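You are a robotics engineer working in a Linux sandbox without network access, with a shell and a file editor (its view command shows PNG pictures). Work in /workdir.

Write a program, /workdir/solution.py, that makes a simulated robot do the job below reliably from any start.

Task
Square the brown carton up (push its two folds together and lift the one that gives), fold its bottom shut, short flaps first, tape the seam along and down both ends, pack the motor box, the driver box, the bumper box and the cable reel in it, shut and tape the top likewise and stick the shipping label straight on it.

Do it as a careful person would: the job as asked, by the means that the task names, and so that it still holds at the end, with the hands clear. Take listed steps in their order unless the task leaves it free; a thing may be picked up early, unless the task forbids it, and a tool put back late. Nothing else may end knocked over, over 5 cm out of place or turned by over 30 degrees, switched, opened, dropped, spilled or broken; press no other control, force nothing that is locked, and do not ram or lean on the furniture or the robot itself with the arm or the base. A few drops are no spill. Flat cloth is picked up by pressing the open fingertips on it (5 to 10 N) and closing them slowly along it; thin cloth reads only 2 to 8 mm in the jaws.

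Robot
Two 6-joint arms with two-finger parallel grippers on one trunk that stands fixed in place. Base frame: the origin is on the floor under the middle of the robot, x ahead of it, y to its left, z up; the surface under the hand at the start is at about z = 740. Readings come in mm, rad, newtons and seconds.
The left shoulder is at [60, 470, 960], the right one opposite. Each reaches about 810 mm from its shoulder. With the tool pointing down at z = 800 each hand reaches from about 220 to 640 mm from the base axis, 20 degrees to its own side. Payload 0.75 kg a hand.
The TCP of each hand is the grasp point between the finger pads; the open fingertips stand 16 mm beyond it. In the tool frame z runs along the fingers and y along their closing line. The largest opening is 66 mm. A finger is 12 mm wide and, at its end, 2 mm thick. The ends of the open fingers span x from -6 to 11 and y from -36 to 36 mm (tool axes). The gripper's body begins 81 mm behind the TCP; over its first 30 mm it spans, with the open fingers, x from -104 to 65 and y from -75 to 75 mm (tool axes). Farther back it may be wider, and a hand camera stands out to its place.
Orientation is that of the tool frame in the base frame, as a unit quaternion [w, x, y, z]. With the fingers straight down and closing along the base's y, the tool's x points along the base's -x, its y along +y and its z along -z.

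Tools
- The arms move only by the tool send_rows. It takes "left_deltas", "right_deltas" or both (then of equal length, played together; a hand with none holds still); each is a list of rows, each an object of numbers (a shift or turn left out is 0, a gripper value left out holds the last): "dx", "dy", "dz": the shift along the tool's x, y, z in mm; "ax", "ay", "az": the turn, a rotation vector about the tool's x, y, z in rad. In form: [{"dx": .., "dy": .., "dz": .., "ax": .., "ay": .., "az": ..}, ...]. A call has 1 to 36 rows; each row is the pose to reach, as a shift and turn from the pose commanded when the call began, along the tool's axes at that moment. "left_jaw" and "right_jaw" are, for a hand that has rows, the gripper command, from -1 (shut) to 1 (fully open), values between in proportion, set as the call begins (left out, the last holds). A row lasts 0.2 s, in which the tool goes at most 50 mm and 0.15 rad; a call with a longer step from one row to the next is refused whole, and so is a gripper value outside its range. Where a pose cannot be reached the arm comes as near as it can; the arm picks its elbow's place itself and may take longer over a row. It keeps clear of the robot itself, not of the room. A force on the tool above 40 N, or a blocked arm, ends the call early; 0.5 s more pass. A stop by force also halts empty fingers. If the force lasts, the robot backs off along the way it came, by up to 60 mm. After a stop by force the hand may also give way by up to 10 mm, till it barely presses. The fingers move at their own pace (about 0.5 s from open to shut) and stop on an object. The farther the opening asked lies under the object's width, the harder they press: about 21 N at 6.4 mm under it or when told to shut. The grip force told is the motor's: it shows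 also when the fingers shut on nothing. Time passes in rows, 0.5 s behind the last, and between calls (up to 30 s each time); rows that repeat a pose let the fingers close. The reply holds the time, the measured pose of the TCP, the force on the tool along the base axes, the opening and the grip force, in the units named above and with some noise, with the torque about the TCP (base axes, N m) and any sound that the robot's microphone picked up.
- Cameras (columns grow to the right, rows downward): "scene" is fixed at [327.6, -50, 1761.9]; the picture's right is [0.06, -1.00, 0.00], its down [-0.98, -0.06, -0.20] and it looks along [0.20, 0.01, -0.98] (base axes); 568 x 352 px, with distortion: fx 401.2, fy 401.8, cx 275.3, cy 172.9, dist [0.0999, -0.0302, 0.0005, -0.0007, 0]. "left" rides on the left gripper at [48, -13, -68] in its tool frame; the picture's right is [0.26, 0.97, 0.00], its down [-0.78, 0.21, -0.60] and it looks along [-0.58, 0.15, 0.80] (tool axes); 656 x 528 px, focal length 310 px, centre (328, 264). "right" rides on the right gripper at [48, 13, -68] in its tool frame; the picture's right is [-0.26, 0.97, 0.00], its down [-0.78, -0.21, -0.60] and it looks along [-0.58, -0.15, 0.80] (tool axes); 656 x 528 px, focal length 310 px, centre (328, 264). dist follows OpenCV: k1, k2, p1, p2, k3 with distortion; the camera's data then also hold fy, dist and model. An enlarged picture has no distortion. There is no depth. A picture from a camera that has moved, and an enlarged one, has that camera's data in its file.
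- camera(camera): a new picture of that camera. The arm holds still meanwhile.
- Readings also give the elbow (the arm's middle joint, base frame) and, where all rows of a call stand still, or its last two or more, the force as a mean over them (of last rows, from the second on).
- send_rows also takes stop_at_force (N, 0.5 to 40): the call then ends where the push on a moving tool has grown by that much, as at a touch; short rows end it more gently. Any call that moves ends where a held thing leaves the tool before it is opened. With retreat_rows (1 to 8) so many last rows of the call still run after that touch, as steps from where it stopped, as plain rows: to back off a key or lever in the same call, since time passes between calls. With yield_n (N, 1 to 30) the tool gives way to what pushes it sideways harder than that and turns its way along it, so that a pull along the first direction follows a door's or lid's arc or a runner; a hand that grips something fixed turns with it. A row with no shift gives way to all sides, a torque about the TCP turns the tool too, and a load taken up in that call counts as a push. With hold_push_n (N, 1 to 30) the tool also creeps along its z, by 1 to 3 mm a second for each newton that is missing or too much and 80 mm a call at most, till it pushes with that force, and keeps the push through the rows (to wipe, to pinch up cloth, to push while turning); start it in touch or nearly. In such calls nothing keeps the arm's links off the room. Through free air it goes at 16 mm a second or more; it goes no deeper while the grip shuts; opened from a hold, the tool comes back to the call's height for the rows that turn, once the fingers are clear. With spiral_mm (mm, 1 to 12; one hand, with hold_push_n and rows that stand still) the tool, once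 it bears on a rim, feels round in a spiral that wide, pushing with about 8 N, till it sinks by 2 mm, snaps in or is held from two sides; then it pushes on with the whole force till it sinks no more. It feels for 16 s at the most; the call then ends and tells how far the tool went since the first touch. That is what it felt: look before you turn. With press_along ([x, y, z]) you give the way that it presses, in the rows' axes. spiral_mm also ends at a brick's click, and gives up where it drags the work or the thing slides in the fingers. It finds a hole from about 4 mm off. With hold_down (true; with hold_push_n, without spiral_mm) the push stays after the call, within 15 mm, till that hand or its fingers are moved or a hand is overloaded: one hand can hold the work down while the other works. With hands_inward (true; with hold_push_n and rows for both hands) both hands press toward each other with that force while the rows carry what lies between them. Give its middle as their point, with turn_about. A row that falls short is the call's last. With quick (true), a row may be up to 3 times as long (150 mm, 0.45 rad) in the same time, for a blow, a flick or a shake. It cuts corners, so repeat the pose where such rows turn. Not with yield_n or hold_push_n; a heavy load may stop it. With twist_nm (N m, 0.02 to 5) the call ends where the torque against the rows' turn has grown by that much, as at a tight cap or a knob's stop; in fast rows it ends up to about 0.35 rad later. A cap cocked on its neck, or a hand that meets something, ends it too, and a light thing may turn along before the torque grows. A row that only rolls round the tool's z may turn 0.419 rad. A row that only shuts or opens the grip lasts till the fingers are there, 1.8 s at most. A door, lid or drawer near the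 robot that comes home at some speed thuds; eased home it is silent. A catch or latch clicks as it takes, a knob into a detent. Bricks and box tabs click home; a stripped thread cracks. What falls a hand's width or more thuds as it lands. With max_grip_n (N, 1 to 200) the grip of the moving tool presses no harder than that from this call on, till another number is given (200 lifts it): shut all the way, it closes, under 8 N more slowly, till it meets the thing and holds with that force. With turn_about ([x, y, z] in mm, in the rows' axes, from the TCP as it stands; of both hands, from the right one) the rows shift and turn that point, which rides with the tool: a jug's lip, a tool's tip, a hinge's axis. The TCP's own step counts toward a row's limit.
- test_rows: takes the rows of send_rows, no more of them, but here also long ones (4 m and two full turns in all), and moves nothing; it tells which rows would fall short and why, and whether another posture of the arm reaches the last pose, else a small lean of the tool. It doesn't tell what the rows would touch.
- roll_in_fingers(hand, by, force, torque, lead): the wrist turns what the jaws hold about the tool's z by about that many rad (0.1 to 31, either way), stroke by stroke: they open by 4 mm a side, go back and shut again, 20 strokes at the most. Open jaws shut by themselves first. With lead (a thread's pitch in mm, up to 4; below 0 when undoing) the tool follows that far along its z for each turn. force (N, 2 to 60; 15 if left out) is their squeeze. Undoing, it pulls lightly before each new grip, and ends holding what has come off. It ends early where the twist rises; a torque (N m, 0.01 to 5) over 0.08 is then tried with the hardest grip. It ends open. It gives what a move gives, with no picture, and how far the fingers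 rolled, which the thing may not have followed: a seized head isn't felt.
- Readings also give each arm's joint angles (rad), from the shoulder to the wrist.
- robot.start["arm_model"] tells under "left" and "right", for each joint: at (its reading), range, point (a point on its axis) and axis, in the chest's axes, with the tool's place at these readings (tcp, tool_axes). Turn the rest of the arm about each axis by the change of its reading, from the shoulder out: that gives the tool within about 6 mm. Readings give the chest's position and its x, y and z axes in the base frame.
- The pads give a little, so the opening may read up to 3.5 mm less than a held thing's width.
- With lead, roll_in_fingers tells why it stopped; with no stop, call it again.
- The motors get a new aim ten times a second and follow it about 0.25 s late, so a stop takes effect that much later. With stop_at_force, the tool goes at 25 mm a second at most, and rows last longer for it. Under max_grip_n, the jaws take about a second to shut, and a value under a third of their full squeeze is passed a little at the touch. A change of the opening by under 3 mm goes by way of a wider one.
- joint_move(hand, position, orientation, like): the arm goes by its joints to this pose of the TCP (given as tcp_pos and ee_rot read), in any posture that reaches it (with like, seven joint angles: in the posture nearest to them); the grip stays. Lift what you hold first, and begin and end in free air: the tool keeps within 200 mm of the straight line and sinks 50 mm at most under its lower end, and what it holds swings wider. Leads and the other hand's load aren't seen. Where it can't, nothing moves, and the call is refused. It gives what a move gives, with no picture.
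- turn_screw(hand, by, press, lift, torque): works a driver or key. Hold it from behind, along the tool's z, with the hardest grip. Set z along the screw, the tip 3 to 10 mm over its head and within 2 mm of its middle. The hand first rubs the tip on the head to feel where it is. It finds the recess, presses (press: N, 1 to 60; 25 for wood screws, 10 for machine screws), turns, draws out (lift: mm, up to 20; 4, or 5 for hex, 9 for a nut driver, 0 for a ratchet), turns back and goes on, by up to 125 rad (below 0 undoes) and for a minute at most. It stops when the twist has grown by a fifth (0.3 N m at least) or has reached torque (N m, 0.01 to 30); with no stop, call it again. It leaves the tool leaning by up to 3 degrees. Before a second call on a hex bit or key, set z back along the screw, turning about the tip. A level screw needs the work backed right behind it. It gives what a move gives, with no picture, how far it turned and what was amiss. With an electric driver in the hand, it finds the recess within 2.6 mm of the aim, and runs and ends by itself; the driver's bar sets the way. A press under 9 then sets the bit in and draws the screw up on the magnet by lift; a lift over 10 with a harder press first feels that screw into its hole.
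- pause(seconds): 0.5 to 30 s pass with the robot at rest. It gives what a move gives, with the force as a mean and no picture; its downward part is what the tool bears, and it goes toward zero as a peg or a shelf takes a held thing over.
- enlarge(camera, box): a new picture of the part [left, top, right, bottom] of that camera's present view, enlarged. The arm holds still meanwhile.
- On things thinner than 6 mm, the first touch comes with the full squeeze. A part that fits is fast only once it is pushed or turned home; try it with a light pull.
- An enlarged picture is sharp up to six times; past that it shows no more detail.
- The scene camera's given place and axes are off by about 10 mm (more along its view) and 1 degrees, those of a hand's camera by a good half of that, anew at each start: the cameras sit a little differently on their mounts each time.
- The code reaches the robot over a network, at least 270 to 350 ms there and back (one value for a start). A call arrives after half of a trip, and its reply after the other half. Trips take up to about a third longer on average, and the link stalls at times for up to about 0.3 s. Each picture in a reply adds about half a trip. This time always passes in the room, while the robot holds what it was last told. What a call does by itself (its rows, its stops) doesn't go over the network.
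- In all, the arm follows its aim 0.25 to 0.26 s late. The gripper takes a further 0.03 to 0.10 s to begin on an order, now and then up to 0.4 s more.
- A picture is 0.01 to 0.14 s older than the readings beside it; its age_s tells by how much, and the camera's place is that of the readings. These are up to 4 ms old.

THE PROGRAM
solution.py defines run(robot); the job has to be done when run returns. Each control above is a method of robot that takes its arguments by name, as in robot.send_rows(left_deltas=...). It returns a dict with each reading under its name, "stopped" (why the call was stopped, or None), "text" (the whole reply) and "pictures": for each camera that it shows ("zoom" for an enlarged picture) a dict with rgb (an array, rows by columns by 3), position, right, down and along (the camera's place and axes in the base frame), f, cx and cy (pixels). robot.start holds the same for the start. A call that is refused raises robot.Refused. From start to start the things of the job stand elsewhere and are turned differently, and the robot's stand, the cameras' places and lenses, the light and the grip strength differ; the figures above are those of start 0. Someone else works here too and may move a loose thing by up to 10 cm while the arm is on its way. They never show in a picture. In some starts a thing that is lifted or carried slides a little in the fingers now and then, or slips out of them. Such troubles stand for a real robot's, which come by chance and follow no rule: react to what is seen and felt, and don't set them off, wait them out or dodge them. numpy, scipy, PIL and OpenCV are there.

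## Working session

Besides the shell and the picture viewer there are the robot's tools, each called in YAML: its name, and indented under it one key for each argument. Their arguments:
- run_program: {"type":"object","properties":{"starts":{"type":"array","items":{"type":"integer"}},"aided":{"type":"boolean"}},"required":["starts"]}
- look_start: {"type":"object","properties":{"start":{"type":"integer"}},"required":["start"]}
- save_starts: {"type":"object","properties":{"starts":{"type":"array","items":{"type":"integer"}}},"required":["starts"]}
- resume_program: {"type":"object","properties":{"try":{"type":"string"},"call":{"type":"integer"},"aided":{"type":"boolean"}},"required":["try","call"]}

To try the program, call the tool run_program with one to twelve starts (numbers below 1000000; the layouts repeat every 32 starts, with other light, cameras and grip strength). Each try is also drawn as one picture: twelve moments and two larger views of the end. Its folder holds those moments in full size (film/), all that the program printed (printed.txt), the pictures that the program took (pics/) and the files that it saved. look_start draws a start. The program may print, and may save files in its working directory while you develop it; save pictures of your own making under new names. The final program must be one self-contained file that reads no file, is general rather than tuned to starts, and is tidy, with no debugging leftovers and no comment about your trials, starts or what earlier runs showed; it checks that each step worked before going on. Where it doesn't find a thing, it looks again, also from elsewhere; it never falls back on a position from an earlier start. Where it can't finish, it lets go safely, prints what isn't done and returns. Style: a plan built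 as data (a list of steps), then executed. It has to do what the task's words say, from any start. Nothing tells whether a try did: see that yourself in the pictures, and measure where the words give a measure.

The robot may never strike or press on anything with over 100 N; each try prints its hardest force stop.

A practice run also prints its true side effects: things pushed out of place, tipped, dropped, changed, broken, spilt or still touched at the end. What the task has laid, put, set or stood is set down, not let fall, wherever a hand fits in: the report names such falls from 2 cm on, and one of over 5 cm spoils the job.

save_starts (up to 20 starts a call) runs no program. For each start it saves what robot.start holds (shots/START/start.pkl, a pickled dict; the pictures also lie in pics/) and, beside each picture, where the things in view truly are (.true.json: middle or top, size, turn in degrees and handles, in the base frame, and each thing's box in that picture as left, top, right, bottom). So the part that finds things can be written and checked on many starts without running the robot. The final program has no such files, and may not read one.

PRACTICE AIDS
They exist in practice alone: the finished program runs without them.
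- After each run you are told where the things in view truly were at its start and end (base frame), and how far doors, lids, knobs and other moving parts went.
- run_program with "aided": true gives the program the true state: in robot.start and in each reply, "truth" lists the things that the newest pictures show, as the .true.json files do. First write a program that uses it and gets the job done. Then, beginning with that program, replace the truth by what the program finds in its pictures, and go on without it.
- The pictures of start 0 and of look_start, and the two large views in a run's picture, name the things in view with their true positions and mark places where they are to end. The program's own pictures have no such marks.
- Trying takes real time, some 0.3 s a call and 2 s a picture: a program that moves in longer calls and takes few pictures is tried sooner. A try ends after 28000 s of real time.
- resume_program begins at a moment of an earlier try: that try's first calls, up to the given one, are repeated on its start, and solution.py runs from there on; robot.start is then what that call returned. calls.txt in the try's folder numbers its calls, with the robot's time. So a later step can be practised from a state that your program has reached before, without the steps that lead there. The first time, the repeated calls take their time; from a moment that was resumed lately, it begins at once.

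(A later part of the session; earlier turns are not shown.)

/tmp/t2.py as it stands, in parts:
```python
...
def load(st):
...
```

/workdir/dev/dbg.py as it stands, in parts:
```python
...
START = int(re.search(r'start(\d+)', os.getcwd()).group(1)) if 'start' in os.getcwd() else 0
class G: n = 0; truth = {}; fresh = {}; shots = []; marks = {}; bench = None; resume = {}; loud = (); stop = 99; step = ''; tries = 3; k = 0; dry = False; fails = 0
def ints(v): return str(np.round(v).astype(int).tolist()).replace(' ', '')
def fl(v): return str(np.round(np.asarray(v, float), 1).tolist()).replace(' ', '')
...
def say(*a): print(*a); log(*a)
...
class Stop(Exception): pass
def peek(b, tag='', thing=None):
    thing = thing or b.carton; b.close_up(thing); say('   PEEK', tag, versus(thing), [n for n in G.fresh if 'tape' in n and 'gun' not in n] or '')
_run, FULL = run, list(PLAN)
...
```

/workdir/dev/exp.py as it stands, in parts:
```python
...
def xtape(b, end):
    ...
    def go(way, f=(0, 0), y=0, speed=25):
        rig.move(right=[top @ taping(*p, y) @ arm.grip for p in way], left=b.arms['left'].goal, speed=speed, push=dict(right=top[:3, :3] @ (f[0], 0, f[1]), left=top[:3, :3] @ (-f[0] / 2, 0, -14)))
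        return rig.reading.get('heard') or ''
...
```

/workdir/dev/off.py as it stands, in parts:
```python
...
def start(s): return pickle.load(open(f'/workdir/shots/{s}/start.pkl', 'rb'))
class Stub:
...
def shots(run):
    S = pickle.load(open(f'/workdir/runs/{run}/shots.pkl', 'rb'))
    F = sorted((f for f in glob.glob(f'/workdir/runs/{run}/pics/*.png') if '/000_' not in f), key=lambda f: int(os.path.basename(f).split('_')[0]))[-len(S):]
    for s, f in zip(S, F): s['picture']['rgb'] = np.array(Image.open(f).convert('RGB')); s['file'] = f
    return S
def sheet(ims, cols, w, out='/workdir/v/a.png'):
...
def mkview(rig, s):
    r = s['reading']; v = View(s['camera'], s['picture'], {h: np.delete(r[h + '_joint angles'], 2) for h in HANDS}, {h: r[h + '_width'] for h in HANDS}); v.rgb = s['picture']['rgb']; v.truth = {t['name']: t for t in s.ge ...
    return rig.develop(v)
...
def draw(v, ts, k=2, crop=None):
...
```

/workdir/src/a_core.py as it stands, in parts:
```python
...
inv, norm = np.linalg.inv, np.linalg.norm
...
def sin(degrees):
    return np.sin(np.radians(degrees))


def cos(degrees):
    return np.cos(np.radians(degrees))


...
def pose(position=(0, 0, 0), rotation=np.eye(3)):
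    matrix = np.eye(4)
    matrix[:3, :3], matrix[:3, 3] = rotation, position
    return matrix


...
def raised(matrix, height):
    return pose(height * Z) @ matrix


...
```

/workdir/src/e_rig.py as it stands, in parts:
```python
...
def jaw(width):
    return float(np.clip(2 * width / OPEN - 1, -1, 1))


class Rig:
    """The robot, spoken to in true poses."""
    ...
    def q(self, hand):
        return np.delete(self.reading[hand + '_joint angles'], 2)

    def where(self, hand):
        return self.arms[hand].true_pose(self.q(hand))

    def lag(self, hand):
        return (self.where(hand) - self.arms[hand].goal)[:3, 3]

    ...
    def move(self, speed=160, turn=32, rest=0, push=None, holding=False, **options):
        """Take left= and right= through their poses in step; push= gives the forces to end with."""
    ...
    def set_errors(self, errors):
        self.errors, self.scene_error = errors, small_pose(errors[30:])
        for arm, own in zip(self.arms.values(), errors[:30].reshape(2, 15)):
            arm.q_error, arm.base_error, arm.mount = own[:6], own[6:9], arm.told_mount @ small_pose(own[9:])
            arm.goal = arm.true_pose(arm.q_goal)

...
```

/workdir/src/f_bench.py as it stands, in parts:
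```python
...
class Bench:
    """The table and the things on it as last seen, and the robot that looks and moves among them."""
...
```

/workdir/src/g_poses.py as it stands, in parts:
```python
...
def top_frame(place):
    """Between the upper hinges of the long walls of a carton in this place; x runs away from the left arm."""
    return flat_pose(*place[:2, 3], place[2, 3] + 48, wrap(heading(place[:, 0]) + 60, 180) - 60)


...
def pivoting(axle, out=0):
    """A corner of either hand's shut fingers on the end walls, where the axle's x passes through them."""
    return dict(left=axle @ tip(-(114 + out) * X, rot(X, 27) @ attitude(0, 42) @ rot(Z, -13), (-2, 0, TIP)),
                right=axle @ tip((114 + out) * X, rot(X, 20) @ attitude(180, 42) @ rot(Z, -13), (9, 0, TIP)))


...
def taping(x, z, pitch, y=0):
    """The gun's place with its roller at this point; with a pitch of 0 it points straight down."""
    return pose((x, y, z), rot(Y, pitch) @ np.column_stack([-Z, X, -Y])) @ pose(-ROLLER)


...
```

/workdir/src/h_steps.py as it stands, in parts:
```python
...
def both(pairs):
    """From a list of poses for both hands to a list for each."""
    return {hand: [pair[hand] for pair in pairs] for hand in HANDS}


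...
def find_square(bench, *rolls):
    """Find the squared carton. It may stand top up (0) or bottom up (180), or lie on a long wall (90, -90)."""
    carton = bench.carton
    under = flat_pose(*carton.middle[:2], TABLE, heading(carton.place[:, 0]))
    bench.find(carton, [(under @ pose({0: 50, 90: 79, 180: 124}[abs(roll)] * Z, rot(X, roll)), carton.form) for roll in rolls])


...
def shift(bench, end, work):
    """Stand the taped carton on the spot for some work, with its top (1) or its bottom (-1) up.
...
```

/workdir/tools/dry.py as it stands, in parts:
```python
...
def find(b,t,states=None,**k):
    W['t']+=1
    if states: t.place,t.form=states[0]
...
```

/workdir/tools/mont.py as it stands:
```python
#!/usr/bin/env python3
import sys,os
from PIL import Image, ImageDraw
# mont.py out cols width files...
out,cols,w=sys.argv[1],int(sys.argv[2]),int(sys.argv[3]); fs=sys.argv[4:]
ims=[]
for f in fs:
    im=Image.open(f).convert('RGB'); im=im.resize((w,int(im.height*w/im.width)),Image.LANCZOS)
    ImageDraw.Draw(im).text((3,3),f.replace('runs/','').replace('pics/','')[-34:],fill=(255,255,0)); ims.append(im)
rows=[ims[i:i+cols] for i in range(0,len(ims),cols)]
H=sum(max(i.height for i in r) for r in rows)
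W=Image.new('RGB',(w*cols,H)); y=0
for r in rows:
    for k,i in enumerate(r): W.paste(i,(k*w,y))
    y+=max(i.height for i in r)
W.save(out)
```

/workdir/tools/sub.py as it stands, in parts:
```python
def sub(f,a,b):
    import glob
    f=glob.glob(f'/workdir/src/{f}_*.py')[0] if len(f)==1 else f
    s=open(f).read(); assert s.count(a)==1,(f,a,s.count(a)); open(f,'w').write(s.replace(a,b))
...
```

```bash
cd /workdir; cat dev/dbg.py dev/exp.py; cat tools/mk.sh tools/lg.sh tools/pp.sh tools/sub.py
```

```text
# ================= development helpers
import os, pickle, time, sys, traceback
np.set_printoptions(precision=1, suppress=True, linewidth=200)
START = int(re.search(r'start(\d+)', os.getcwd()).group(1)) if 'start' in os.getcwd() else 0
class G: n = 0; truth = {}; fresh = {}; shots = []; marks = {}; bench = None; resume = {}; loud = (); stop = 99; step = ''; tries = 3; k = 0; dry = False; fails = 0
def ints(v): return str(np.round(v).astype(int).tolist()).replace(' ', '')
def fl(v): return str(np.round(np.asarray(v, float), 1).tolist()).replace(' ', '')
def log(*a): open('log.txt', 'a').write(' '.join(map(str, a)) + '\n')
def say(*a): print(*a); log(*a)
def slim(r): return {a: b for a, b in r.items() if a not in ('pictures', 'truth', 'text', 'arm_model')}
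def see(r):
    if r.get('truth'): G.fresh = {t['name']: t for t in r['truth']}; G.truth.update(G.fresh)
def wrapm(cls, name):
    old = getattr(cls, name)
    def deco(f): setattr(cls, name, lambda *a, **k: f(old, *a, **k))
    return deco
def caller():
    for f in traceback.extract_stack()[::-1]:
        if f.name not in ('caller', '_', '<lambda>', 'move', 'go', 'jaws', 'park', 'call', 'view', 'close_up', 'glances', 'find', 'recognise'): return f'{f.name}:{f.lineno}'
@wrapm(Rig, 'call')
def _(old, s, tool, **k):
    r = old(s, tool, **k); G.n += 1; see(r)
    for c, p in (r.get('pictures') or {}).items():
        G.shots.append(dict(n=G.n, camera=k.get('camera', c), picture={a: b for a, b in p.items() if a != 'rgb'}, reading=slim(s.reading), truth=r.get('truth'), state=state(), by=caller()))
        log(f'   PIC {len(G.shots)} n={G.n}', k.get('camera'), caller())
    if re.search('short|reach|clear', r.get('text', '')): say('   TEXT', G.n, caller(), ' '.join(l for l in r['text'].splitlines() if re.search('short|reach|clear', l))[:200])
    if r.get('stopped'): say('   STOPPED', G.n, caller(), r['stopped'][:160])
    if r.get('heard'): log('   HEARD', G.n, r['heard'])
    return r
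@wrapm(Rig, 'move')
def _(old, s, **k):
    try: return old(s, **k)
    finally:
        o = f"  [{G.n} t={s.reading['time']:.0f}] {caller()}"
        for h in HANDS:
            if h in k: m = s.where(h); o += f" |{h[0]} {ints(m[:3,3])} e{fl(m[:3,3]-s.arms[h].goal[:3,3])} F{ints(s.reading[h+'_ft_force'])} w{s.width(h):.0f}"
        log(o)
SIDES = ('left', 'back', 'right', 'front')
def true_carton(T):
    n = 'brown carton '
    th = [T[n + k + ' wall']['now'] if k != 'back' else 180 - T[n + k + ' wall']['now'] for k in SIDES[:3] if n + k + ' wall' in T]
    if not th: return None, None
    th = th[0]; u = vec(-cos(th), sin(th), 0); m = vec(sin(th), cos(th), 0)
    mid = dict(left=110 * X + 2 * m, right=-110 * X - 2 * m, back=75 * u + 2 * Y, front=-75 * u - 2 * Y)
    A, B, form = [], [], vec(th, *[np.nan] * 8)
    for i, k in enumerate(SIDES):
        for e, s in (('bottom', -1), ('top', 1)):
            t = T.get(f'{n}{k} {e} flap')
            if t: A.append(mid[k] + s * Z * (44 if k in ('left', 'right') else 48)); B.append(t['pivot']); form[3 + 2 * s + i] = t['now']
        t = T.get(f'{n}{k} wall' if k != 'front' else n[:-1])
        if t: A.append(mid[k]); B.append(t['centre'])
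    A, B = np.array(A), np.array(B); R = Rotation.align_vectors(B - B.mean(0), A - A.mean(0))[0].as_matrix()
    return pose(B.mean(0) - R @ A.mean(0), R), form
def versus(thing, T=None):
    T = G.fresh if T is None else T
    o = f'{thing.name} {ints(thing.middle)}'
    if thing.shape is carton_shape:
        K, form = true_carton(T); o += f' h{heading(thing.place[:, 0]):.0f} {ints(thing.form)}'
        if K is not None: o += f' ERR {fl(thing.middle - K[:3, 3])} {gap(K, thing.place)[1]:.1f}deg z{fl(K[:3, 2])} true {ints(np.nan_to_num(form, nan=-99))}'
        return o
    t = T.get('red tape gun' if thing.shape is gun_shape else 'shipping label' if thing.shape is feeder_shape else thing.name)
    if not t: return o
    c = apply(thing.place, (-36.5, -9.5, 0)) if thing.shape is gun_shape else thing.middle
    return o + f" ERR {fl(c - t['centre'])} yaw {wrap(heading(thing.place[:, 0]) - (t.get('yaw') or 0), 90):.0f} tilt {t.get('tilt')}"
@wrapm(Bench, 'recognise')
def _(old, s, thing, view, *a, **k):
    r = old(s, thing, view, *a, **k); log(f'   SEEN {view.camera} {r:.2f}', versus(thing)); return r
@wrapm(Bench, 'check_hold')
def _(old, s, hand):
    a = s.arms[hand]; g = a.grip; r = old(s, hand); log('   HOLD', fl(a.grip[:3, 3] - g[:3, 3]), f'{gap(a.grip, g)[1]:.1f}deg', versus(a.thing)); return r
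def every(b): return {t.name: t for t in (b.carton, b.leaflet, b.feeder, b.gun, b.label, *b.goods.values())}
def state():
    b = G.bench
    if b is None: return None
    return pickle.dumps(dict(n=G.n, truth=G.truth, things={n: (t.place, t.form) for n, t in every(b).items()}, on=[t.name for t in b.things],
        bench={k: v for k, v in b.__dict__.items() if k not in ('rig', 'arms', 'carton', 'leaflet', 'feeder', 'gun', 'label', 'goods', 'things')},
        errors=b.rig.errors, tones=b.rig.table_tones, reading=slim(b.rig.reading), scene=G.scene,
        arms={h: dict({k: a.__dict__[k] for k in ('goal', 'q_goal', 'sent', 'rub', 'push', 'contact', 'adrift', 'grip', 'weight')}, thing=a.thing and a.thing.name) for h, a in b.arms.items()}))
def restore(b, d):
    T = every(b); G.n, G.truth = d['n'], d['truth']
    for n, (p, f) in d['things'].items(): T[n].place, T[n].form = p, f
    b.things = [T[n] for n in d['on']]; b.__dict__.update(d['bench']); b.rig.reading = d['reading']; b.rig.set_errors(d['errors']); b.rig.table_tones = d['tones']
    for h, a in d['arms'].items(): b.arms[h].__dict__.update(a, thing=T.get(a['thing']))
class Stop(Exception): pass
def peek(b, tag='', thing=None):
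    thing = thing or b.carton; b.close_up(thing); say('   PEEK', tag, versus(thing), [n for n in G.fresh if 'tape' in n and 'gun' not in n] or '')
_run, FULL = run, list(PLAN)
def run(robot):
    first, d = 0, None
    if START in G.resume:
        name, first = G.resume[START]; G.marks = pickle.load(open(f'/workdir/runs/{name}_start{START}/marks.pkl', 'rb')); d = pickle.loads(G.marks[first])
        G.marks = {k: v for k, v in G.marks.items() if k <= first}
        robot.start.setdefault('pictures', {})['scene'] = dict(d['scene'], rgb=np.zeros((352, 568, 3), np.uint8))
        for k, v in d['reading'].items(): robot.start.setdefault(k, v)
    G.scene = {k: v for k, v in robot.start['pictures']['scene'].items() if k != 'rgb'}; see(robot.start)
    def staged(k, name, step):
        def f(bench, *a):
            if G.bench is None:
                G.bench = bench
                if d: restore(bench, d)
            G.marks.setdefault(k, state()); G.step, G.k = name, k
            if k >= G.stop or G.fails >= G.tries: raise Stop()
            say(f"== {k} {name} call {G.n} t={bench.rig.reading['time']:.0f}")
            try: step(bench, *a)
            except Exception as e: G.fails += 1; log('FAILED', e); raise
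        return f
    PLAN[:] = [(name, staged(k, name, step), *a) for k, (name, step, *a) in enumerate(FULL)][first:]
    try: _run(robot)
    except Stop: say('stopped at', G.k, 'call', G.n)
    except Exception: say('\n'.join(l[:170] for l in traceback.format_exc().splitlines() if l.strip()[:1] not in '^~')[-900:])
    if not G.dry: pickle.dump(G.shots, open('shots.pkl', 'wb')); pickle.dump(G.marks, open('marks.pkl', 'wb'))
    print(' ' * 3000)
def true_roller(b):
    b.rig.close_up(np.array([b.carton.middle, b.rig.where('right')[:3, 3]]), 250); T = dict(G.fresh)
    if 'red tape gun' not in T: b.rig.view('right'); T.update(G.fresh)
    K = true_carton(T)[0]; g = T['red tape gun']
    if K is not None: G.top = top_frame(K)
    c, h = (apply(inv(G.top), p)[1] for p in (g['centre'], g['handles'][0]))
    return f"true y {c + 1.5 * (c - h):.1f} (c {c:.1f}) read {fl(apply(inv(G.top) @ b.rig.where('right') @ inv(b.arms['right'].grip), ROLLER))} top {fl(G.top[:2, 3])}"
G.tries = 1
G.resume = {10: ('058', 9)}
def xtape(b, end):
    rig, carton, arm = b.rig, b.carton, b.arms['right']
    top, hold = top_frame(carton.place), SEAM_HOLD
    b.go(left=raised(top @ hold, 70), right=top @ taping(140, 45, 10, -70) @ arm.grip, left_jaw=jaw(44))
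    rig.move(left=raised(top @ hold, 26), speed=45); peek(b)
    rig.move(left=top @ hold, speed=25, push=dict(left=-15 * Z))
    carton.form[1:5] = 90; b.find(carton); top0, top = top, top_frame(carton.place); say('moved', fl((inv(top0) @ top)[:3, 3]))
    arm.contact = apply(inv(arm.grip), ROLLER)
    def go(way, f=(0, 0), y=0, speed=25):
        rig.move(right=[top @ taping(*p, y) @ arm.grip for p in way], left=b.arms['left'].goal, speed=speed, push=dict(right=top[:3, :3] @ (f[0], 0, f[1]), left=top[:3, :3] @ (-f[0] / 2, 0, -14)))
        return rig.reading.get('heard') or ''
    go([(140, 20, 16)], speed=60); rig.view('left'); say(true_roller(b))
    for x, ys in ((95, np.arange(-15, 1, 1.5)), (55, np.arange(15, -1, -1.5))):
        go([(x, 24, 10)], y=ys[0], speed=50)
        for y in ys:
            h = go([(x, 14, 10), (x, 14, 10), (x - 12, 14, 10), (x, 14, 10)], (0, -8), y)
            if 'rip' in h: say('lateral', y, h, true_roller(b)); break
    rig.view('left')
    say(go([(55, 24, 10), (15, 24, 0)]))
    for f in (-1, 0, 1, 2, 3, 4, 5, 6, 8):
        h = go([(15, 14, 0), (15, 14, 0), (3, 14, 0), (15, 14, 0)], (0, -f))
        if 'rip' in h: say('force', f, h, true_roller(b)); break
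    say('reroll back', go([(95, 14, 10)], (0, -8)), true_roller(b)); say('reroll', go([(15, 14, 0)], (0, -8)))
    rig.move(left=[raised(top @ hold, 25), raised(top @ FLAP_HOLD, 25)], left_jaw=jaw(20), speed=80)
    rig.move(left=raised(top @ FLAP_HOLD, 5), speed=30, push=dict(left=-12 * Z)); say('hop', true_roller(b))
    for x in (-10, -35, -60, -85, -104): say(x, go([(x, 14, x / 4)], (0, -8)), fl(apply(inv(top) @ rig.where('right'), arm.contact)))
    say(true_roller(b))
    for way, f, speed, _ in STROKES[8:]:
        say(way[-1], go(way, f, 3, speed), true_roller(b) if f[0] else '')
    go([(-100, 60, -15), (140, 40, 10)], speed=100)
    for way, f, speed, _ in STROKES[:4]:
        say(way[-1], go(way, f, 2, speed), true_roller(b) if f[0] else '')
    say(go([(90, 70, 10)], speed=60)); arm.contact = np.zeros(3)
    rig.move(left=raised(top @ pose(40 * Y) @ FLAP_HOLD, 50), speed=60); b.park('left'); put_gun_back(b)
    b.go(left=b.arms['left'].looking(apply(top, (-220, 50, 100)), apply(top, (-114, 0, -20)), -40), right=arm.looking(apply(top, (200, -130, 80)), apply(top, (114, 0, -20)), 80)); rig.view('left'); rig.view('right')
    b.find(carton); level = top_frame(carton.place) @ pose(-172 * Z)
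    def piv(y, z, out, spin, tilt=42):
        axle = level @ pose((0, y, z))
        return dict(left=axle @ tip(-(114 + out) * X, rot(X, 27) @ attitude(0, tilt) @ rot(Z, spin), (-2, 0, TIP)), right=axle @ tip((114 + out) * X, rot(X, 20) @ attitude(180, tilt) @ rot(Z, spin), (9, 0, TIP)))
    b.go(**piv(-14, 106, 22, -13), left_jaw=-1, right_jaw=-1)
    for spin, f in ((-13, 8), (-13, 5), (-28, 8), (20, 8)):
        push = dict(left=f * level[:3, 0], right=-f * level[:3, 0]); o = ''
        for y in (-8, -14, -20, -28, -38):
            rig.move(**both([piv(y, 86, 10, spin), piv(y, 86, 1, spin)]), speed=40)
            rig.move(**both([piv(y, 86, 0, spin)] * 4 + [piv(y, 100, 0, spin)]), speed=30, push=push); b.close_up(carton); K = true_carton(G.fresh)[0]
            a = np.degrees(np.arcsin(-K[:3, 2] @ level[:3, 1])); o += f' y{y}: {a:.1f} z{K[2, 3]:.0f};'
            rig.move(**piv(y, 86, 0, spin), speed=30, push=push); rig.move(**both([piv(y, 86, 1, spin)] * 3 + [piv(y, 86, 10, spin)]), speed=40)
            if a > 5: break
        say(spin, f, o); b.find(carton); level = top_frame(carton.place) @ pose(-172 * Z)
FULL[9] = ('x', xtape, -1); G.stop = 10
#!/bin/bash
# solution.py = src + dev helpers + stdin
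cd /workdir; cat src/[a-y]_*.py dev/dbg.py > solution.py; tee dev/exp.py >> solution.py; python3 -c "import solution" && python3 -m pyflakes solution.py 2>/dev/null | grep -v "redefinition\|imported but" | head
#!/bin/bash
# lg.sh START from [to] : log of the newest run of that start between steps
cd /workdir; R=$(ls -d runs/${N:-*}_start$1 | tail -1); echo $R
sed -n "/^== $2 /,/^== ${3:-99} /p" $R/log.txt | grep -v "${V:-PIC}" | cut -c1-${W:-190}
#!/bin/bash
# pp.sh START cols width pic numbers (as in log) : montage
cd /workdir; R=$(ls -d runs/${N:-*}_start$1 | tail -1); C=$2; W=$3; shift 3
python3 - $R $C $W "$@" <<'P'
import sys,glob,os,pickle,subprocess
R,C,W,*K=sys.argv[1:]; n=sum('PIC' in l for l in open(R+'/log.txt'))
F=sorted((f for f in glob.glob(R+'/pics/*.png') if '/000_' not in f),key=lambda f:int(os.path.basename(f).split('_')[0]))[-n:]
subprocess.run(['tools/mont.py','v/a.png',C,W]+[F[int(k)-(int(k)>0)] for k in K])
P
def sub(f,a,b):
    import glob
    f=glob.glob(f'/workdir/src/{f}_*.py')[0] if len(f)==1 else f
    s=open(f).read(); assert s.count(a)==1,(f,a,s.count(a)); open(f,'w').write(s.replace(a,b))
def redef(f,name,text):
    """replace a top-level or method def"""
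    import glob,re
    f=glob.glob(f'/workdir/src/{f}_*.py')[0] if len(f)==1 else f
    L=open(f).read().split('\n'); i=[k for k,l in enumerate(L) if re.match(r'\s*(def|class) '+name+r'\b',l)]; assert len(i)==1,(name,i)
    i=i[0]; ind=len(L[i])-len(L[i].lstrip()); j=i+1
    while j<len(L) and (not L[j].strip() or len(L[j])-len(L[j].lstrip())>ind): j+=1
    while not L[j-1].strip(): j-=1
    if not text.strip():
        while j<len(L) and not L[j].strip(): j+=1
    open(f,'w').write('\n'.join(L[:i]+(text.strip('\n').split('\n') if text.strip() else [])+L[j:]))
```

```bash
cd /workdir; cp dev/exp.py dev/xtape.py; python3 - <<'P'
exec(open('tools/sub.py').read())
sub('dev/dbg.py',"""name, first = G.resume[START]; G.marks = pickle.load(open(f'/workdir/runs/{name}_start{START}/marks.pkl', 'rb')); d = pickle.loads(G.marks[first])""",
"""G.marks = pickle.load(open(f'/workdir/runs/{G.resume[START]}_start{START}/marks.pkl', 'rb'))
        first = min(G.marks, key=lambda k: abs(pickle.loads(G.marks[k])['reading']['time'] - robot.start['time'])); d = pickle.loads(G.marks[first]); G.first = first""")
sub('dev/xtape.py',"G.resume = {10: ('058', 9)}","G.resume = {10: '058'}")
sub('dev/xtape.py',"""    b.go(left=raised(top @ hold, 70), right=top @ taping(140, 45, 10, -70) @ arm.grip, left_jaw=jaw(44))
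    rig.move(left=raised(top @ hold, 26), speed=45); peek(b)
    rig.move(left=top @ hold, speed=25, push=dict(left=-15 * Z))
""","""    def qe(h): return ints((rig.q(h) - b.arms[h].q_goal) * 1000) + fl(rig.lag(h))
    def settle(h):
        a = b.arms[h]; o = qe(h); a.q_goal = rig.q(h); rig.move(**{h: a.goal}, rest=1); say('settle', o, qe(h))
    for p in ((60, 100, 150), (-60, 200, 200), (0, 50, 120), (-100, 150, 100)):
        b.go(left=top @ pose(p) @ hold); settle('left')
    b.go(left=raised(top @ hold, 70), right=top @ taping(140, 45, 10, -70) @ arm.grip, left_jaw=1); settle('left'); settle('right')
    rig.move(left=raised(top @ hold, 36), speed=45); peek(b)
    rig.move(left=raised(top @ hold, 16), speed=25, push=dict(left=-9 * Z)); peek(b)
    rig.move(left=top @ hold, left_jaw=jaw(44), speed=20, push=dict(left=-15 * Z))
""")
sub('dev/xtape.py',"FULL[9] = ('x', xtape, -1); G.stop = 10","""    raise Stop()
FULL[9] = ('x', xtape, -1)
def xflip(b, end, work):
    rig, carton = b.rig, b.carton
    b.find(carton); level = top_frame(carton.place) @ pose(-172 * Z)
    def roll(level, y, z, edge, last):
        r, a0 = np.hypot(edge - y, z), np.degrees(np.arctan2(y - edge, z))
        way = [level @ pose((0, edge + r * sin(a), r * cos(a))) for a in np.linspace(a0, a0 + last, 13)]
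        push = dict(left=7 * level[:3, 0], right=-7 * level[:3, 0])
        rig.move(**both([pivoting(way[0], 12), pivoting(way[0], 1)]), speed=40)
        rig.move(**pivoting(way[0]), rest=3, push=push)
        for k in range(1, 13, 3):
            rig.move(**both([pivoting(w) for w in way[k:k + 3]]), speed=50, push=push); peek(b)
        rig.move(**pivoting(way[-1], 1), speed=2, rest=1); rig.move(**pivoting(way[-1], 12), speed=40)
    b.go(**pivoting(level @ pose((0, -55, 120)), 22), left_jaw=-1, right_jaw=-1)
    roll(level, -55, 100, 79, 90)
    roll(level, 79 + 124 - 37, 60, 79 + 174, 90)
    rig.move(**{h: raised(a.goal, 30) for h, a in b.arms.items()}, speed=60)
    carton.place = level @ pose((0, 79 + 174 + 79, 50)); find_square(b, 0, 90, -90)
    shift(b, end, work)
""")
P
tools/mk.sh < dev/xtape.py
```

```text
(no output)
```

resume_program:
  try: "058_start10"
  call: 132
  aided: true

```text
start 10: the program ran to its end; ended at 676 s after 192 calls; force stops 0; side effects: none; picture: runs/060_start10/film.png
truly, at the start (base frame, mm): brown carton middle [470.0, -125.0, 742.0], turned -90.0 degrees; motor box middle [311.0, 81.0, 759.0], turned -171.0 degrees; brown carton inside top [428.0, -125.0, 818.0], turned -90.0 degrees; driver box middle [320.0, 238.0, 751.0], turned 98.0 degrees; bumper box middle [414.0, 36.0, 756.0], turned -30.0 degrees; cable reel middle [467.0, 207.0, 757.0], turned -19.0 degrees; shipping label middle [600.0, 100.0, 815.0], turned -90.0 degrees; brown carton left bottom flap middle [388.0, -90.0, 748.0], turned to 0.0 degrees (shut 90.0, open 0.0); brown carton front bottom flap middle [384.0, -125.0, 742.0], turned to 0.0 degrees (shut 90.0, open 0.0); brown carton back bottom flap middle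 [384.0, -275.0, 751.0], turned to 0.0 degrees (shut 90.0, open 0.0); brown carton left wall middle [470.0, -90.0, 748.0], turned to 2.0 degrees (shut 90.0, open 0.0); brown carton back wall middle [470.0, -275.0, 751.0], turned to 178.0 degrees (shut 90.0, open 0.0); label feeder middle [626.0, 100.0, 777.0], turned -90.0 degrees; brown carton left top flap middle [552.0, -90.0, 748.0], turned to 0.0 degrees (shut 90.0, open 0.0); brown carton front top flap middle [556.0, -125.0, 742.0], turned to 0.0 degrees (shut 90.0, open 0.0); brown carton back top flap middle [556.0, -275.0, 751.0], turned to 0.0 degrees (shut 90.0, open 0.0)
truly, at the end (base frame, mm): brown carton middle [447.0, -105.0, 864.0], turned 148.0 degrees; motor box middle [320.0, 345.0, 759.0], turned -26.0 degrees; brown carton inside top [406.0, -170.0, 906.0], turned 148.0 degrees; driver box middle [320.0, 238.0, 751.0], turned 98.0 degrees; bumper box middle [404.0, 305.0, 756.0], turned 18.0 degrees; cable reel middle [467.0, 207.0, 757.0], turned -19.0 degrees; shipping label middle [600.0, 100.0, 815.0], turned -90.0 degrees; brown carton right wall middle [310.0, -110.0, 864.0], turned to 88.8 degrees (shut 90.0, open 0.0); brown carton left wall middle [500.0, -228.0, 864.0], turned to 88.8 degrees (shut 90.0, open 0.0); brown carton left top flap middle [500.0, -228.0, 782.0], turned to 0.0 degrees (shut 90.0, open 0.0); brown carton right top flap middle [310.0, -110.0, 782.0], turned to -0.0 degrees (shut 90.0, open 0.0); brown carton right bottom flap middle [342.0, -131.0, 908.0], turned to 90.5 degrees (shut 90.0, open 0.0); brown carton left bottom flap middle [468.0, -208.0, 908.0], turned to 89.8 degrees (shut 90.0, open 0.0); brown carton back wall middle [363.0, -233.0, 864.0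], turned to 91.2 degrees (shut 90.0, open 0.0); brown carton back bottom flap middle [383.0, -201.0, 913.0], turned to 89.2 degrees (shut 90.0, open 0.0); brown carton back top flap middle [363.0, -233.0, 778.0], turned to 0.1 degrees (shut 90.0, open 0.0)
truly, parts that move: brown carton left bottom flap turns from 90 (shut) to 0 (open) degrees: 0 at the start, 0 to 92.5 on the way, 89.8 at the end; brown carton front bottom flap turns from 90 (shut) to 0 (open) degrees: 0 at the start, 0 to 90.4 on the way, 90.1 at the end; brown carton back bottom flap turns from 90 (shut) to 0 (open) degrees: 0 at the start, 0 to 90.5 on the way, 89.2 at the end; brown carton left wall turns from 90 (shut) to 0 (open) degrees: 2 at the start, 2 to 89.2 on the way, 88.8 at the end; brown carton back wall turns from 90 (shut) to 0 (open) degrees: 178 at the start, 90.8 to 178 on the way, 91.2 at the end; brown carton left top flap turns from 90 (shut) to 0 (open) degrees: 0 at the start, 0 to 0 on the way, 0 at the end; brown carton front top flap turns from 90 (shut) to 0 (open) degrees: 0 at the start, 0 to 0 on the way, 0 at the end; brown carton back top flap turns from 90 (shut) to 0 (open) degrees: 0 at the start, -0.3 to 2.2 on the way, 0.1 at the end
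```

```bash
cd /workdir; cut -c1-220 runs/060_start10/printed.txt | head -70; ls runs/060_start10/pics | grep png | tail -70 | tr '\n' ' '
```

```text
== 9 x call 132 t=321
settle [-2,1,-7,-8,5,0][2.2,2.0,2.0] [-2,3,-2,-2,1,-4][1.6,0.8,-1.1]
settle [-8,-4,2,11,-8,-12][1.6,1.2,2.3] [-3,-4,2,-5,-6,4][1.5,1.5,2.4]
settle [5,-5,3,-4,-8,2][-2.4,-2.0,2.8] [1,-3,2,-2,-4,4][-0.6,-0.5,1.5]
settle [5,-11,13,-9,-15,5][-2.0,-0.2,1.9] [2,-5,12,-7,-6,4][-1.2,1.5,-1.6]
settle [6,0,9,-8,-9,5][-2.7,-1.6,-2.3] [6,2,-1,-8,0,5][-2.2,-1.7,-0.4]
settle [2,5,-3,-2,1,-3][0.8,0.9,-1.8] [2,5,4,2,-6,-3][1.2,1.4,-3.4]
   PEEK  brown carton [413,-142,864] h-38 [90,90,52,88,48,1,2,0,2] ERR [-1.5,-2.8,-0.0] 0.2deg z[0.0,-0.0,-1.0] true [89,89,53,91,48,-99,-99,0,-99] 
   PEEK  brown carton [413,-142,864] h-38 [90,90,52,88,48,1,2,0,2] ERR [-1.6,-2.9,-0.0] 0.2deg z[0.0,-0.0,-1.0] true [89,89,77,91,70,-99,2,0,-99] 
moved [-0.9,-1.5,0.0]
true y -1.6 (c -0.4) read [141.3,-1.4,18.1] top [413.2,-140.5]
lateral 0.0 rip true y -9.4 (c -2.7) read [94.0,-6.3,8.6] top [413.2,-140.5]
lateral 15.0 rip true y 9.0 (c 13.8) read [52.3,9.7,9.0] top [413.2,-140.5]

force 4 rip true y -5.0 (c -1.2) read [13.2,-5.6,10.6] top [413.2,-140.5]
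reroll back rip, rip true y -6.2 (c -1.3) read [92.2,-5.7,9.9] top [413.2,-140.5]
reroll rip, rip
hop true y -14.2 (c -8.2) read [17.3,-11.0,9.7] top [415.5,-137.0]
-10  [-4.5,-5.2,9.7]
-35 rip [-31.0,-4.2,10.3]
-60  [-57.4,-5.2,9.7]
-85  [-82.0,-5.4,9.8]
-104  [-99.9,-4.2,9.4]
true y -13.5 (c -7.4) read [-100.1,-10.7,9.4] top [415.5,-137.4]
(-134, -3, -62) snap 
(-126, -3, -62) rip true y -10.3 (c -3.6) read [-113.6,-8.8,4.0] top [415.5,-137.6]
(-126, -20, -62) rip true y -8.0 (c -1.9) read [-113.5,-9.6,-14.1] top [415.5,-138.0]
(-126, -42, -62) rip true y -10.0 (c -2.7) read [-112.8,-10.1,-36.4] top [415.5,-138.0]
(-134, -48, -62)  
(-175, 50, -15) snap 
(136, -42, 20)  
(126, -42, 24) rip true y -7.5 (c -4.5) read [116.1,-7.0,-39.2] top [415.5,-138.0]
(126, -6, 20) rip, rip true y -10.0 (c -5.5) read [113.1,-7.5,-4.8] top [415.3,-138.0]
(90, 22, 12)  

-13 8  y-8: -0.0 z864; y-14: 0.1 z865; y-20: 0.0 z864; y-28: 0.0 z864; y-38: 0.0 z864;
-13 5  y-8: 0.0 z864; y-14: -0.0 z864; y-20: -0.0 z864; y-28: 0.0 z864; y-38: 0.0 z864;
-28 8  y-8: 0.0 z864; y-14: 0.0 z864; y-20: 0.0 z864; y-28: 0.0 z864; y-38: 0.0 z864;
20 8  y-8: -0.0 z864; y-14: -0.0 z865; y-20: -0.0 z864; y-28: 0.0 z864; y-38: 0.0 z864;
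stopped at 9 call 324
                                                                                                                                                                                                                            
167_right.png 182_zoom.png 184_zoom.png 186_zoom.png 188_left.png 189_zoom.png 204_zoom.png 207_zoom.png 208_left.png 217_zoom.png 219_zoom.png 224_zoom.png 230_zoom.png 234_zoom.png 236_zoom.png 238_zoom.png 244_zoom.png 247_zoom.png 260_left.png 261_right.png 262_zoom.png 266_zoom.png 272_zoom.png 277_zoom.png 282_zoom.png 287_zoom.png 291_zoom.png 294_zoom.png 299_zoom.png 304_zoom.png 310_zoom.png 315_zoom.png 318_zoom.png 321_zoom.png 326_zoom.png 332_zoom.png 337_zoom.png 342_zoom.png 345_zoom.png 348_zoom.png 353_zoom.png 359_zoom.png 364_zoom.png 369_zoom.png 372_zoom.png 
```

```bash
cd /workdir; grep -v PIC runs/060_start10/log.txt | tail -100 | head -30 | cut -c1-200; P=runs/060_start10/pics; tools/mont.py v/a.png 3 600 $P/208_left.png $P/260_left.png $P/261_right.png $P/262_zoom.png $P/287_zoom.png $P/230_zoom.png
```

```text
  [209 t=488] xtape:1784 |l [249,581,1079] e[-1.3,1.0,-0.8] F[3,2,2] w20
   HEARD 210 snap
  [210 t=496] put_gun_back:1504 |r [508,-528,902] e[1.2,-0.5,-0.0] F[7,-2,-5] w22
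  [211 t=497] put_gun_back:1505 |r [507,-527,862] e[-0.1,0.4,0.5] F[1,1,-2] w22
  [212 t=501] put_gun_back:1507 |r [467,-534,770] e[0.1,0.4,0.6] F[0,0,3] w22
  [213 t=503] put_gun_back:1509 |r [466,-534,769] e[-0.9,-0.3,-0.3] F[1,0,2] w66
  [214 t=505] put_gun_back:1510 |r [447,-536,855] e[0.5,0.9,0.3] F[4,-2,-3] w66
  [216 t=514] xtape:1785 |l [319,-32,974] e[-0.6,-3.6,3.8] F[-3,6,0] w20 |r [505,-290,971] e[-0.5,1.0,1.2] F[-8,0,-1] w66
   SEEN scene 0.79 brown carton [413,-141,864] h-37 [89,89,89,89,87,1,0,0,2] ERR [-1.9,-3.1,-0.0] 0.3deg z[0.0,0.0,-1.0] true [89,92,90,91,90,0,-99,0,-99]
  [220 t=522] xtape:1790 |l [281,-67,855] e[-2.4,0.4,-0.6] F[0,-2,3] w0 |r [526,-245,854] e[-0.9,-0.4,1.5] F[2,1,3] w0
  [221 t=524] xtape:1794 |l [304,-75,834] e[-0.1,-0.0,-0.8] F[-2,9,2] w0 |r [515,-228,834] e[0.6,-0.3,1.9] F[10,2,-4] w0
  [222 t=526] xtape:1795 |l [304,-77,849] e[-0.7,-1.7,0.1] F[-8,6,-3] w0 |r [512,-229,848] e[-1.8,-2.8,2.1] F[8,-5,-4] w0
  [224 t=528] xtape:1797 |l [304,-80,837] e[-0.5,-4.1,1.4] F[-9,5,3] w0 |r [513,-230,834] e[-0.1,-3.6,1.5] F[7,-7,2] w0
  [225 t=530] xtape:1797 |l [296,-72,839] e[-0.5,-2.0,3.5] F[1,-9,-3] w0 |r [521,-234,834] e[-0.6,-0.9,2.0] F[-10,-2,1] w0
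  [226 t=531] xtape:1794 |l [301,-80,835] e[0.8,-0.4,0.1] F[-1,9,2] w0 |r [512,-233,835] e[1.1,-1.0,2.8] F[10,2,-3] w0
  [227 t=533] xtape:1795 |l [301,-83,851] e[-0.6,-2.7,2.2] F[-7,2,-4] w0 |r [509,-235,848] e[-0.9,-3.8,1.4] F[8,-7,-4] w0
  [229 t=535] xtape:1797 |l [301,-83,837] e[0.0,-2.1,1.6] F[-8,5,2] w0 |r [510,-233,835] e[0.1,-1.9,2.9] F[8,-6,2] w0
  [230 t=537] xtape:1797 |l [292,-77,838] e[-1.0,-2.3,2.3] F[2,-10,-3] w0 |r [517,-239,834] e[-0.9,-1.4,1.4] F[-10,-2,2] w0
  [231 t=538] xtape:1794 |l [297,-86,835] e[0.4,-1.0,-0.3] F[-1,10,2] w0 |r [508,-237,834] e[0.8,0.3,1.9] F[11,1,-3] w0
  [232 t=541] xtape:1795 |l [296,-88,850] e[-2.0,-2.3,0.9] F[-8,6,-4] w0 |r [504,-239,848] e[-2.0,-2.3,2.0] F[8,-5,-3] w0
  [234 t=542] xtape:1797 |l [295,-90,838] e[-2.0,-4.6,2.3] F[-7,6,2] w0 |r [506,-239,834] e[-0.6,-3.2,1.7] F[6,-6,2] w0
  [235 t=544] xtape:1797 |l [290,-81,837] e[0.9,-1.8,2.1] F[1,-10,-3] w0 |r [514,-242,833] e[-0.6,0.1,0.7] F[-11,-1,1] w0
  [236 t=546] xtape:1794 |l [293,-91,834] e[1.6,0.0,-0.9] F[-1,10,3] w0 |r [503,-243,835] e[0.6,-0.2,2.9] F[10,1,-3] w0
  [237 t=548] xtape:1795 |l [292,-95,853] e[-1.2,-3.3,3.6] F[-8,2,-4] w0 |r [499,-246,848] e[-2.2,-3.7,1.8] F[7,-6,-4] w0
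  [239 t=550] xtape:1797 |l [291,-96,839] e[-1.4,-4.8,3.4] F[-8,4,2] w0 |r [501,-246,835] e[-0.3,-3.6,2.7] F[9,-6,2] w0
  [240 t=552] xtape:1797 |l [283,-88,836] e[-1.7,-2.0,1.1] F[1,-10,-4] w0 |r [509,-249,833] e[-0.7,-0.0,0.4] F[-9,-1,2] w0
  [241 t=553] xtape:1794 |l [288,-98,834] e[1.7,0.8,-1.0] F[-1,11,2] w0 |r [497,-251,835] e[1.2,0.6,2.3] F[10,0,-3] w0
  [242 t=556] xtape:1795 |l [286,-101,849] e[-0.8,-1.1,0.1] F[-7,5,-3] w0 |r [493,-253,848] e[-2.0,-2.6,1.3] F[8,-6,-4] w0
  [244 t=558] xtape:1797 |l [285,-103,835] e[-1.4,-3.3,-0.0] F[-10,6,2] w0 |r [494,-253,834] e[-1.6,-2.5,1.3] F[7,-7,3] w0
  [245 t=559] xtape:1797 |l [278,-96,839] e[-0.5,-2.1,3.3] F[1,-11,-3] w0 |r [503,-256,834] e[-0.3,0.9,1.6] F[-9,-1,1] w0
```

View /workdir/v/a.png

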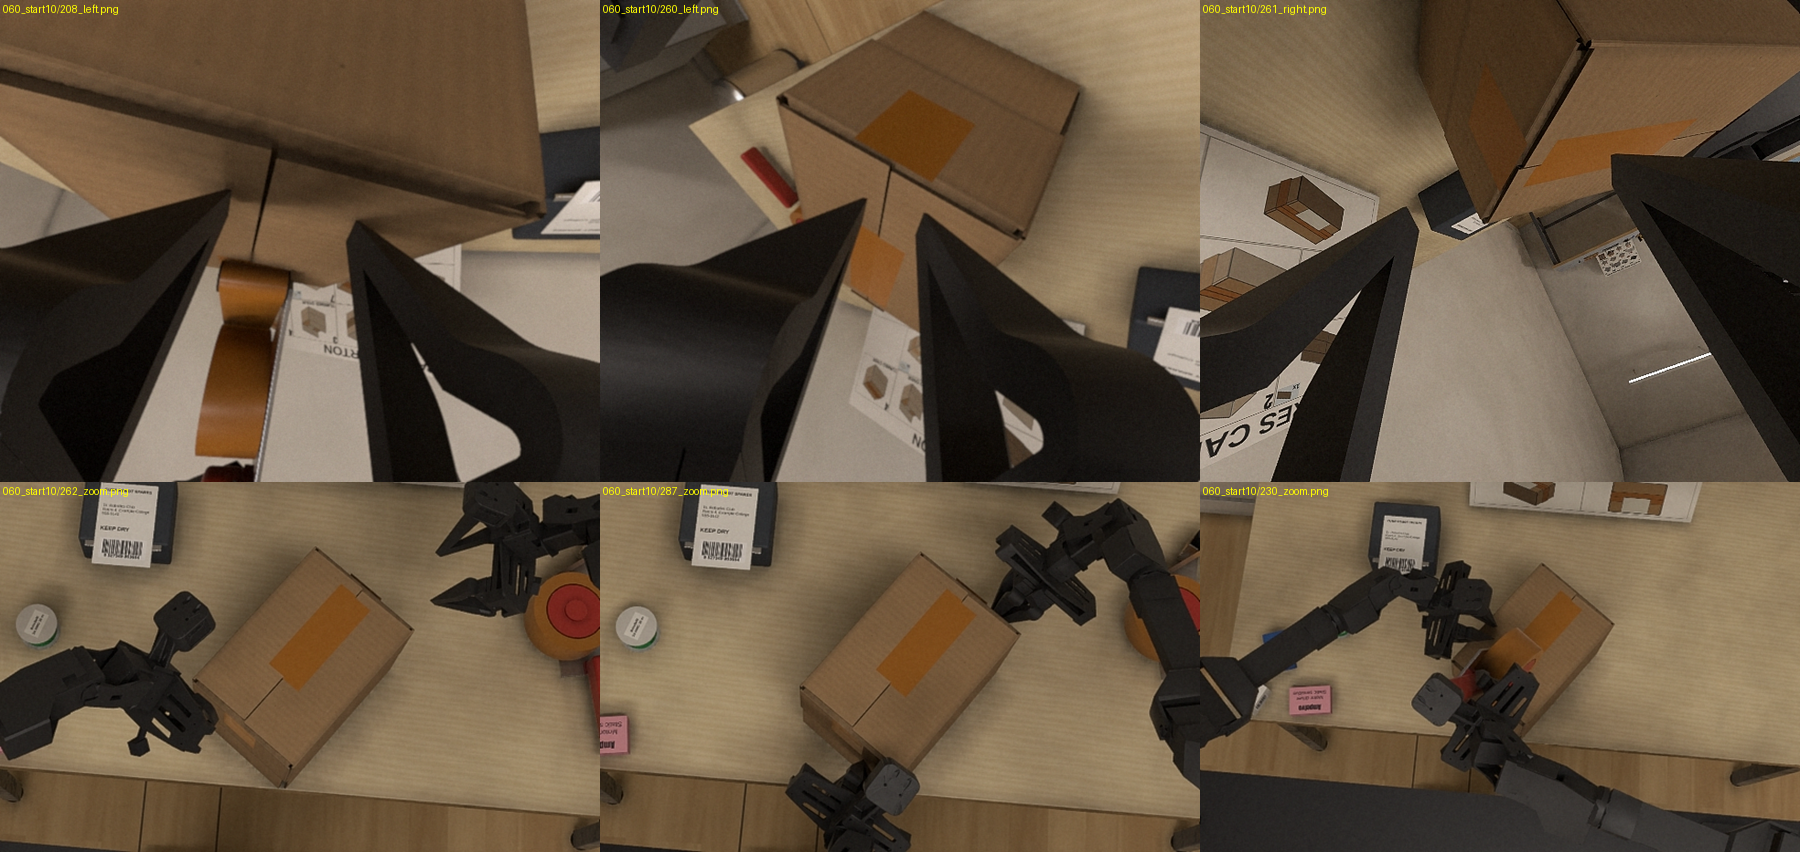

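```bash
cd /workdir; cat dev/off.py; grep PIC runs/060_start10/log.txt | head -20
```

```text
# offline helpers: exec(open('dev/off.py').read())
import os; os.environ['OMP_NUM_THREADS'] = os.environ['OPENBLAS_NUM_THREADS'] = '1'
import glob, pickle, json, time, sys
from PIL import Image
for _f in sorted(glob.glob('/workdir/src/[a-y]_*.py')): exec(compile(open(_f).read(), _f, 'exec'))
np.set_printoptions(precision=1, suppress=True, linewidth=200)
def things(s):
    T = {}
    for c in ('scene', 'left', 'right'):
        for t in json.load(open(f'/workdir/shots/{s}/pics/000_{c}.true.json'))['things']: T[t['name']] = t
    return T
def start(s): return pickle.load(open(f'/workdir/shots/{s}/start.pkl', 'rb'))
class Stub:
    def __init__(s, st): s.start = st
def shots(run):
    S = pickle.load(open(f'/workdir/runs/{run}/shots.pkl', 'rb'))
    F = sorted((f for f in glob.glob(f'/workdir/runs/{run}/pics/*.png') if '/000_' not in f), key=lambda f: int(os.path.basename(f).split('_')[0]))[-len(S):]
    for s, f in zip(S, F): s['picture']['rgb'] = np.array(Image.open(f).convert('RGB')); s['file'] = f
    return S
def sheet(ims, cols, w, out='/workdir/v/a.png'):
    ims = [np.dstack([np.uint8(np.clip(i, 0, 1) * 255)] * 3) if i.ndim == 2 else i for i in ims]
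    ims = [cv2.resize(i, (w, i.shape[0] * w // i.shape[1]), interpolation=cv2.INTER_AREA) for i in ims]
    rows = [ims[i:i + cols] for i in range(0, len(ims), cols)]
    W = np.zeros((sum(max(len(i) for i in r) for r in rows), w * cols, 3), np.uint8); y = 0
    for r in rows:
        for k, i in enumerate(r): W[y:y + len(i), k * w:k * w + w] = i
        y += max(len(i) for i in r)
    Image.fromarray(W).save(out)
def true_flat(T):
    t = T['brown carton inside']; return flat_pose(*t['top'][:2], TABLE, t['yaw'] + 90) @ pose((42, 0, 0))
os.system('rm -f /workdir/v/a.png')
def mkview(rig, s):
    r = s['reading']; v = View(s['camera'], s['picture'], {h: np.delete(r[h + '_joint angles'], 2) for h in HANDS}, {h: r[h + '_width'] for h in HANDS}); v.rgb = s['picture']['rgb']; v.truth = {t['name']: t for t in s.get('truth') or []}
    return rig.develop(v)
PAL = np.uint8([(200, 200, 150), (130, 80, 30), (255, 255, 255), (255, 120, 200), (0, 80, 255), (255, 0, 0), (255, 140, 0), (0, 200, 0), (0, 0, 0)])
def labels(v): return np.uint8(PAL[v.colours] * (1 - .5 * v.hidden[..., None]) + v.hidden[..., None] * (0, 60, 60))
def draw(v, ts, k=2, crop=None):
    im = cv2.resize(v.rgb, None, fx=k, fy=k, interpolation=cv2.INTER_CUBIC); P = []
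    for t in ts:
        e = Edges(v, t, 2, False, [s for o in ts if o is not t for s in o.solids()]); P += list(e.pixels)
        for p, ok in zip(e.pixels, np.any((e.weights > .2) & (abs(e.offsets) < 1.3), 1)): cv2.circle(im, tuple(np.int32(np.round((p + .5) * k - .5))), k // 2 + 1, (0, 255, 0) if ok else (255, 0, 255), -1)
    if crop and P:
        c = (np.min(P, 0) + np.max(P, 0)) / 2 * k; r = int(np.ptp(P, axis=0).max() * k * .6); im = cv2.getRectSubPix(im, (2 * r, 2 * r), tuple(np.round(c) + .5))
    return im
   PIC 1 n=146 scene peek:1708
   PIC 2 n=148 scene peek:1708
   PIC 3 n=150 scene xtape:1757
   PIC 4 n=152 left xtape:1762
   PIC 5 n=153 scene true_roller:1737
   PIC 6 n=166 scene true_roller:1737
   PIC 7 n=169 scene true_roller:1737
   PIC 8 n=170 left xtape:1768
   PIC 9 n=178 scene true_roller:1737
   PIC 10 n=180 scene true_roller:1737
   PIC 11 n=184 scene true_roller:1737
   PIC 12 n=190 scene true_roller:1737
   PIC 13 n=193 scene true_roller:1737
   PIC 14 n=195 scene true_roller:1737
   PIC 15 n=197 scene true_roller:1737
   PIC 16 n=203 scene true_roller:1737
   PIC 17 n=205 scene true_roller:1737
   PIC 18 n=217 left xtape:1785
   PIC 19 n=218 right xtape:1785
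   PIC 20 n=219 scene xtape:1786
```

```bash
cd /workdir; cat >> dev/off.py <<'P'
def bench_of(s):
    d = pickle.loads(s['state']); st = dict(d['reading']); st['pictures'] = dict(scene=dict(d['scene'], rgb=np.zeros((352, 568, 3), np.uint8)))
    b = Bench(Rig(Stub(st))); T = {t.name: t for t in (b.carton, b.leaflet, b.feeder, b.gun, b.label, *b.goods.values())}
    for n, (p, f) in d['things'].items(): T[n].place, T[n].form = p, f
    b.things = [T[n] for n in d['on']]; b.__dict__.update(d['bench']); b.rig.set_errors(d['errors']); b.rig.table_tones = d['tones']
    for h, a in d['arms'].items(): b.arms[h].__dict__.update(a, thing=T.get(a['thing']))
    for h, a in b.arms.items():
        if a.thing: a.thing.place = b.rig.where(h) @ inv(a.grip)
    return b, mkview(b.rig, s)
P
python3 - <<'P'
exec(open('dev/off.py').read())
S=shots('060_start10'); ims=[]
for k in (4,8):
    b,v=bench_of(S[k-1]); ims.append(draw(v,[b.carton,b.gun])); print(b.arms['right'].grip, v.truth.get('red tape gun'))
S2=shots('058_start10')
for s in S2:
    if 'check_hold' in s['by']:
        b,v=bench_of(s); ims.append(draw(v,[b.gun])); print(s['n'],v.truth.get('red tape gun'))
sheet(ims,2,900)
P
```

```text
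[[  0.6  -0.    0.8 -76. ]
 [ -0.   -1.    0.  -26. ]
 [  0.8  -0.   -0.6  -2. ]
 [  0.    0.    0.    1. ]] {'name': 'red tape gun', 'centre': [598.0, -280.0, 1052.0], 'size': [307.0, 125.0, 58.0], 'yaw': 143.0, 'tilt': 90, 'foot_top_z': [888.0, 1217.0], 'handles': [[606.0, -285.0, 1147.0]]}
[[  0.6  -0.    0.8 -76. ]
 [ -0.   -1.    0.  -26. ]
 [  0.8  -0.   -0.6  -2. ]
 [  0.    0.    0.    1. ]] {'name': 'red tape gun', 'centre': [523.0, -206.0, 1054.0], 'size': [307.0, 125.0, 58.0], 'yaw': 153.0, 'tilt': 88, 'foot_top_z': [890.0, 1217.0], 'handles': [[527.0, -205.0, 1149.0]]}
132 {'name': 'red tape gun', 'centre': [506.0, -511.0, 877.0], 'size': [307.0, 125.0, 58.0], 'yaw': 9.0, 'tilt': 27, 'foot_top_z': [782.0, 973.0], 'handles': [[427.0, -541.0, 920.0]]}
137 {'name': 'red tape gun', 'centre': [568.0, -332.0, 1095.0], 'size': [307.0, 125.0, 58.0], 'yaw': 143.0, 'tilt': 90, 'foot_top_z': [931.0, 1260.0], 'handles': [[573.0, -337.0, 1190.0]]}
```

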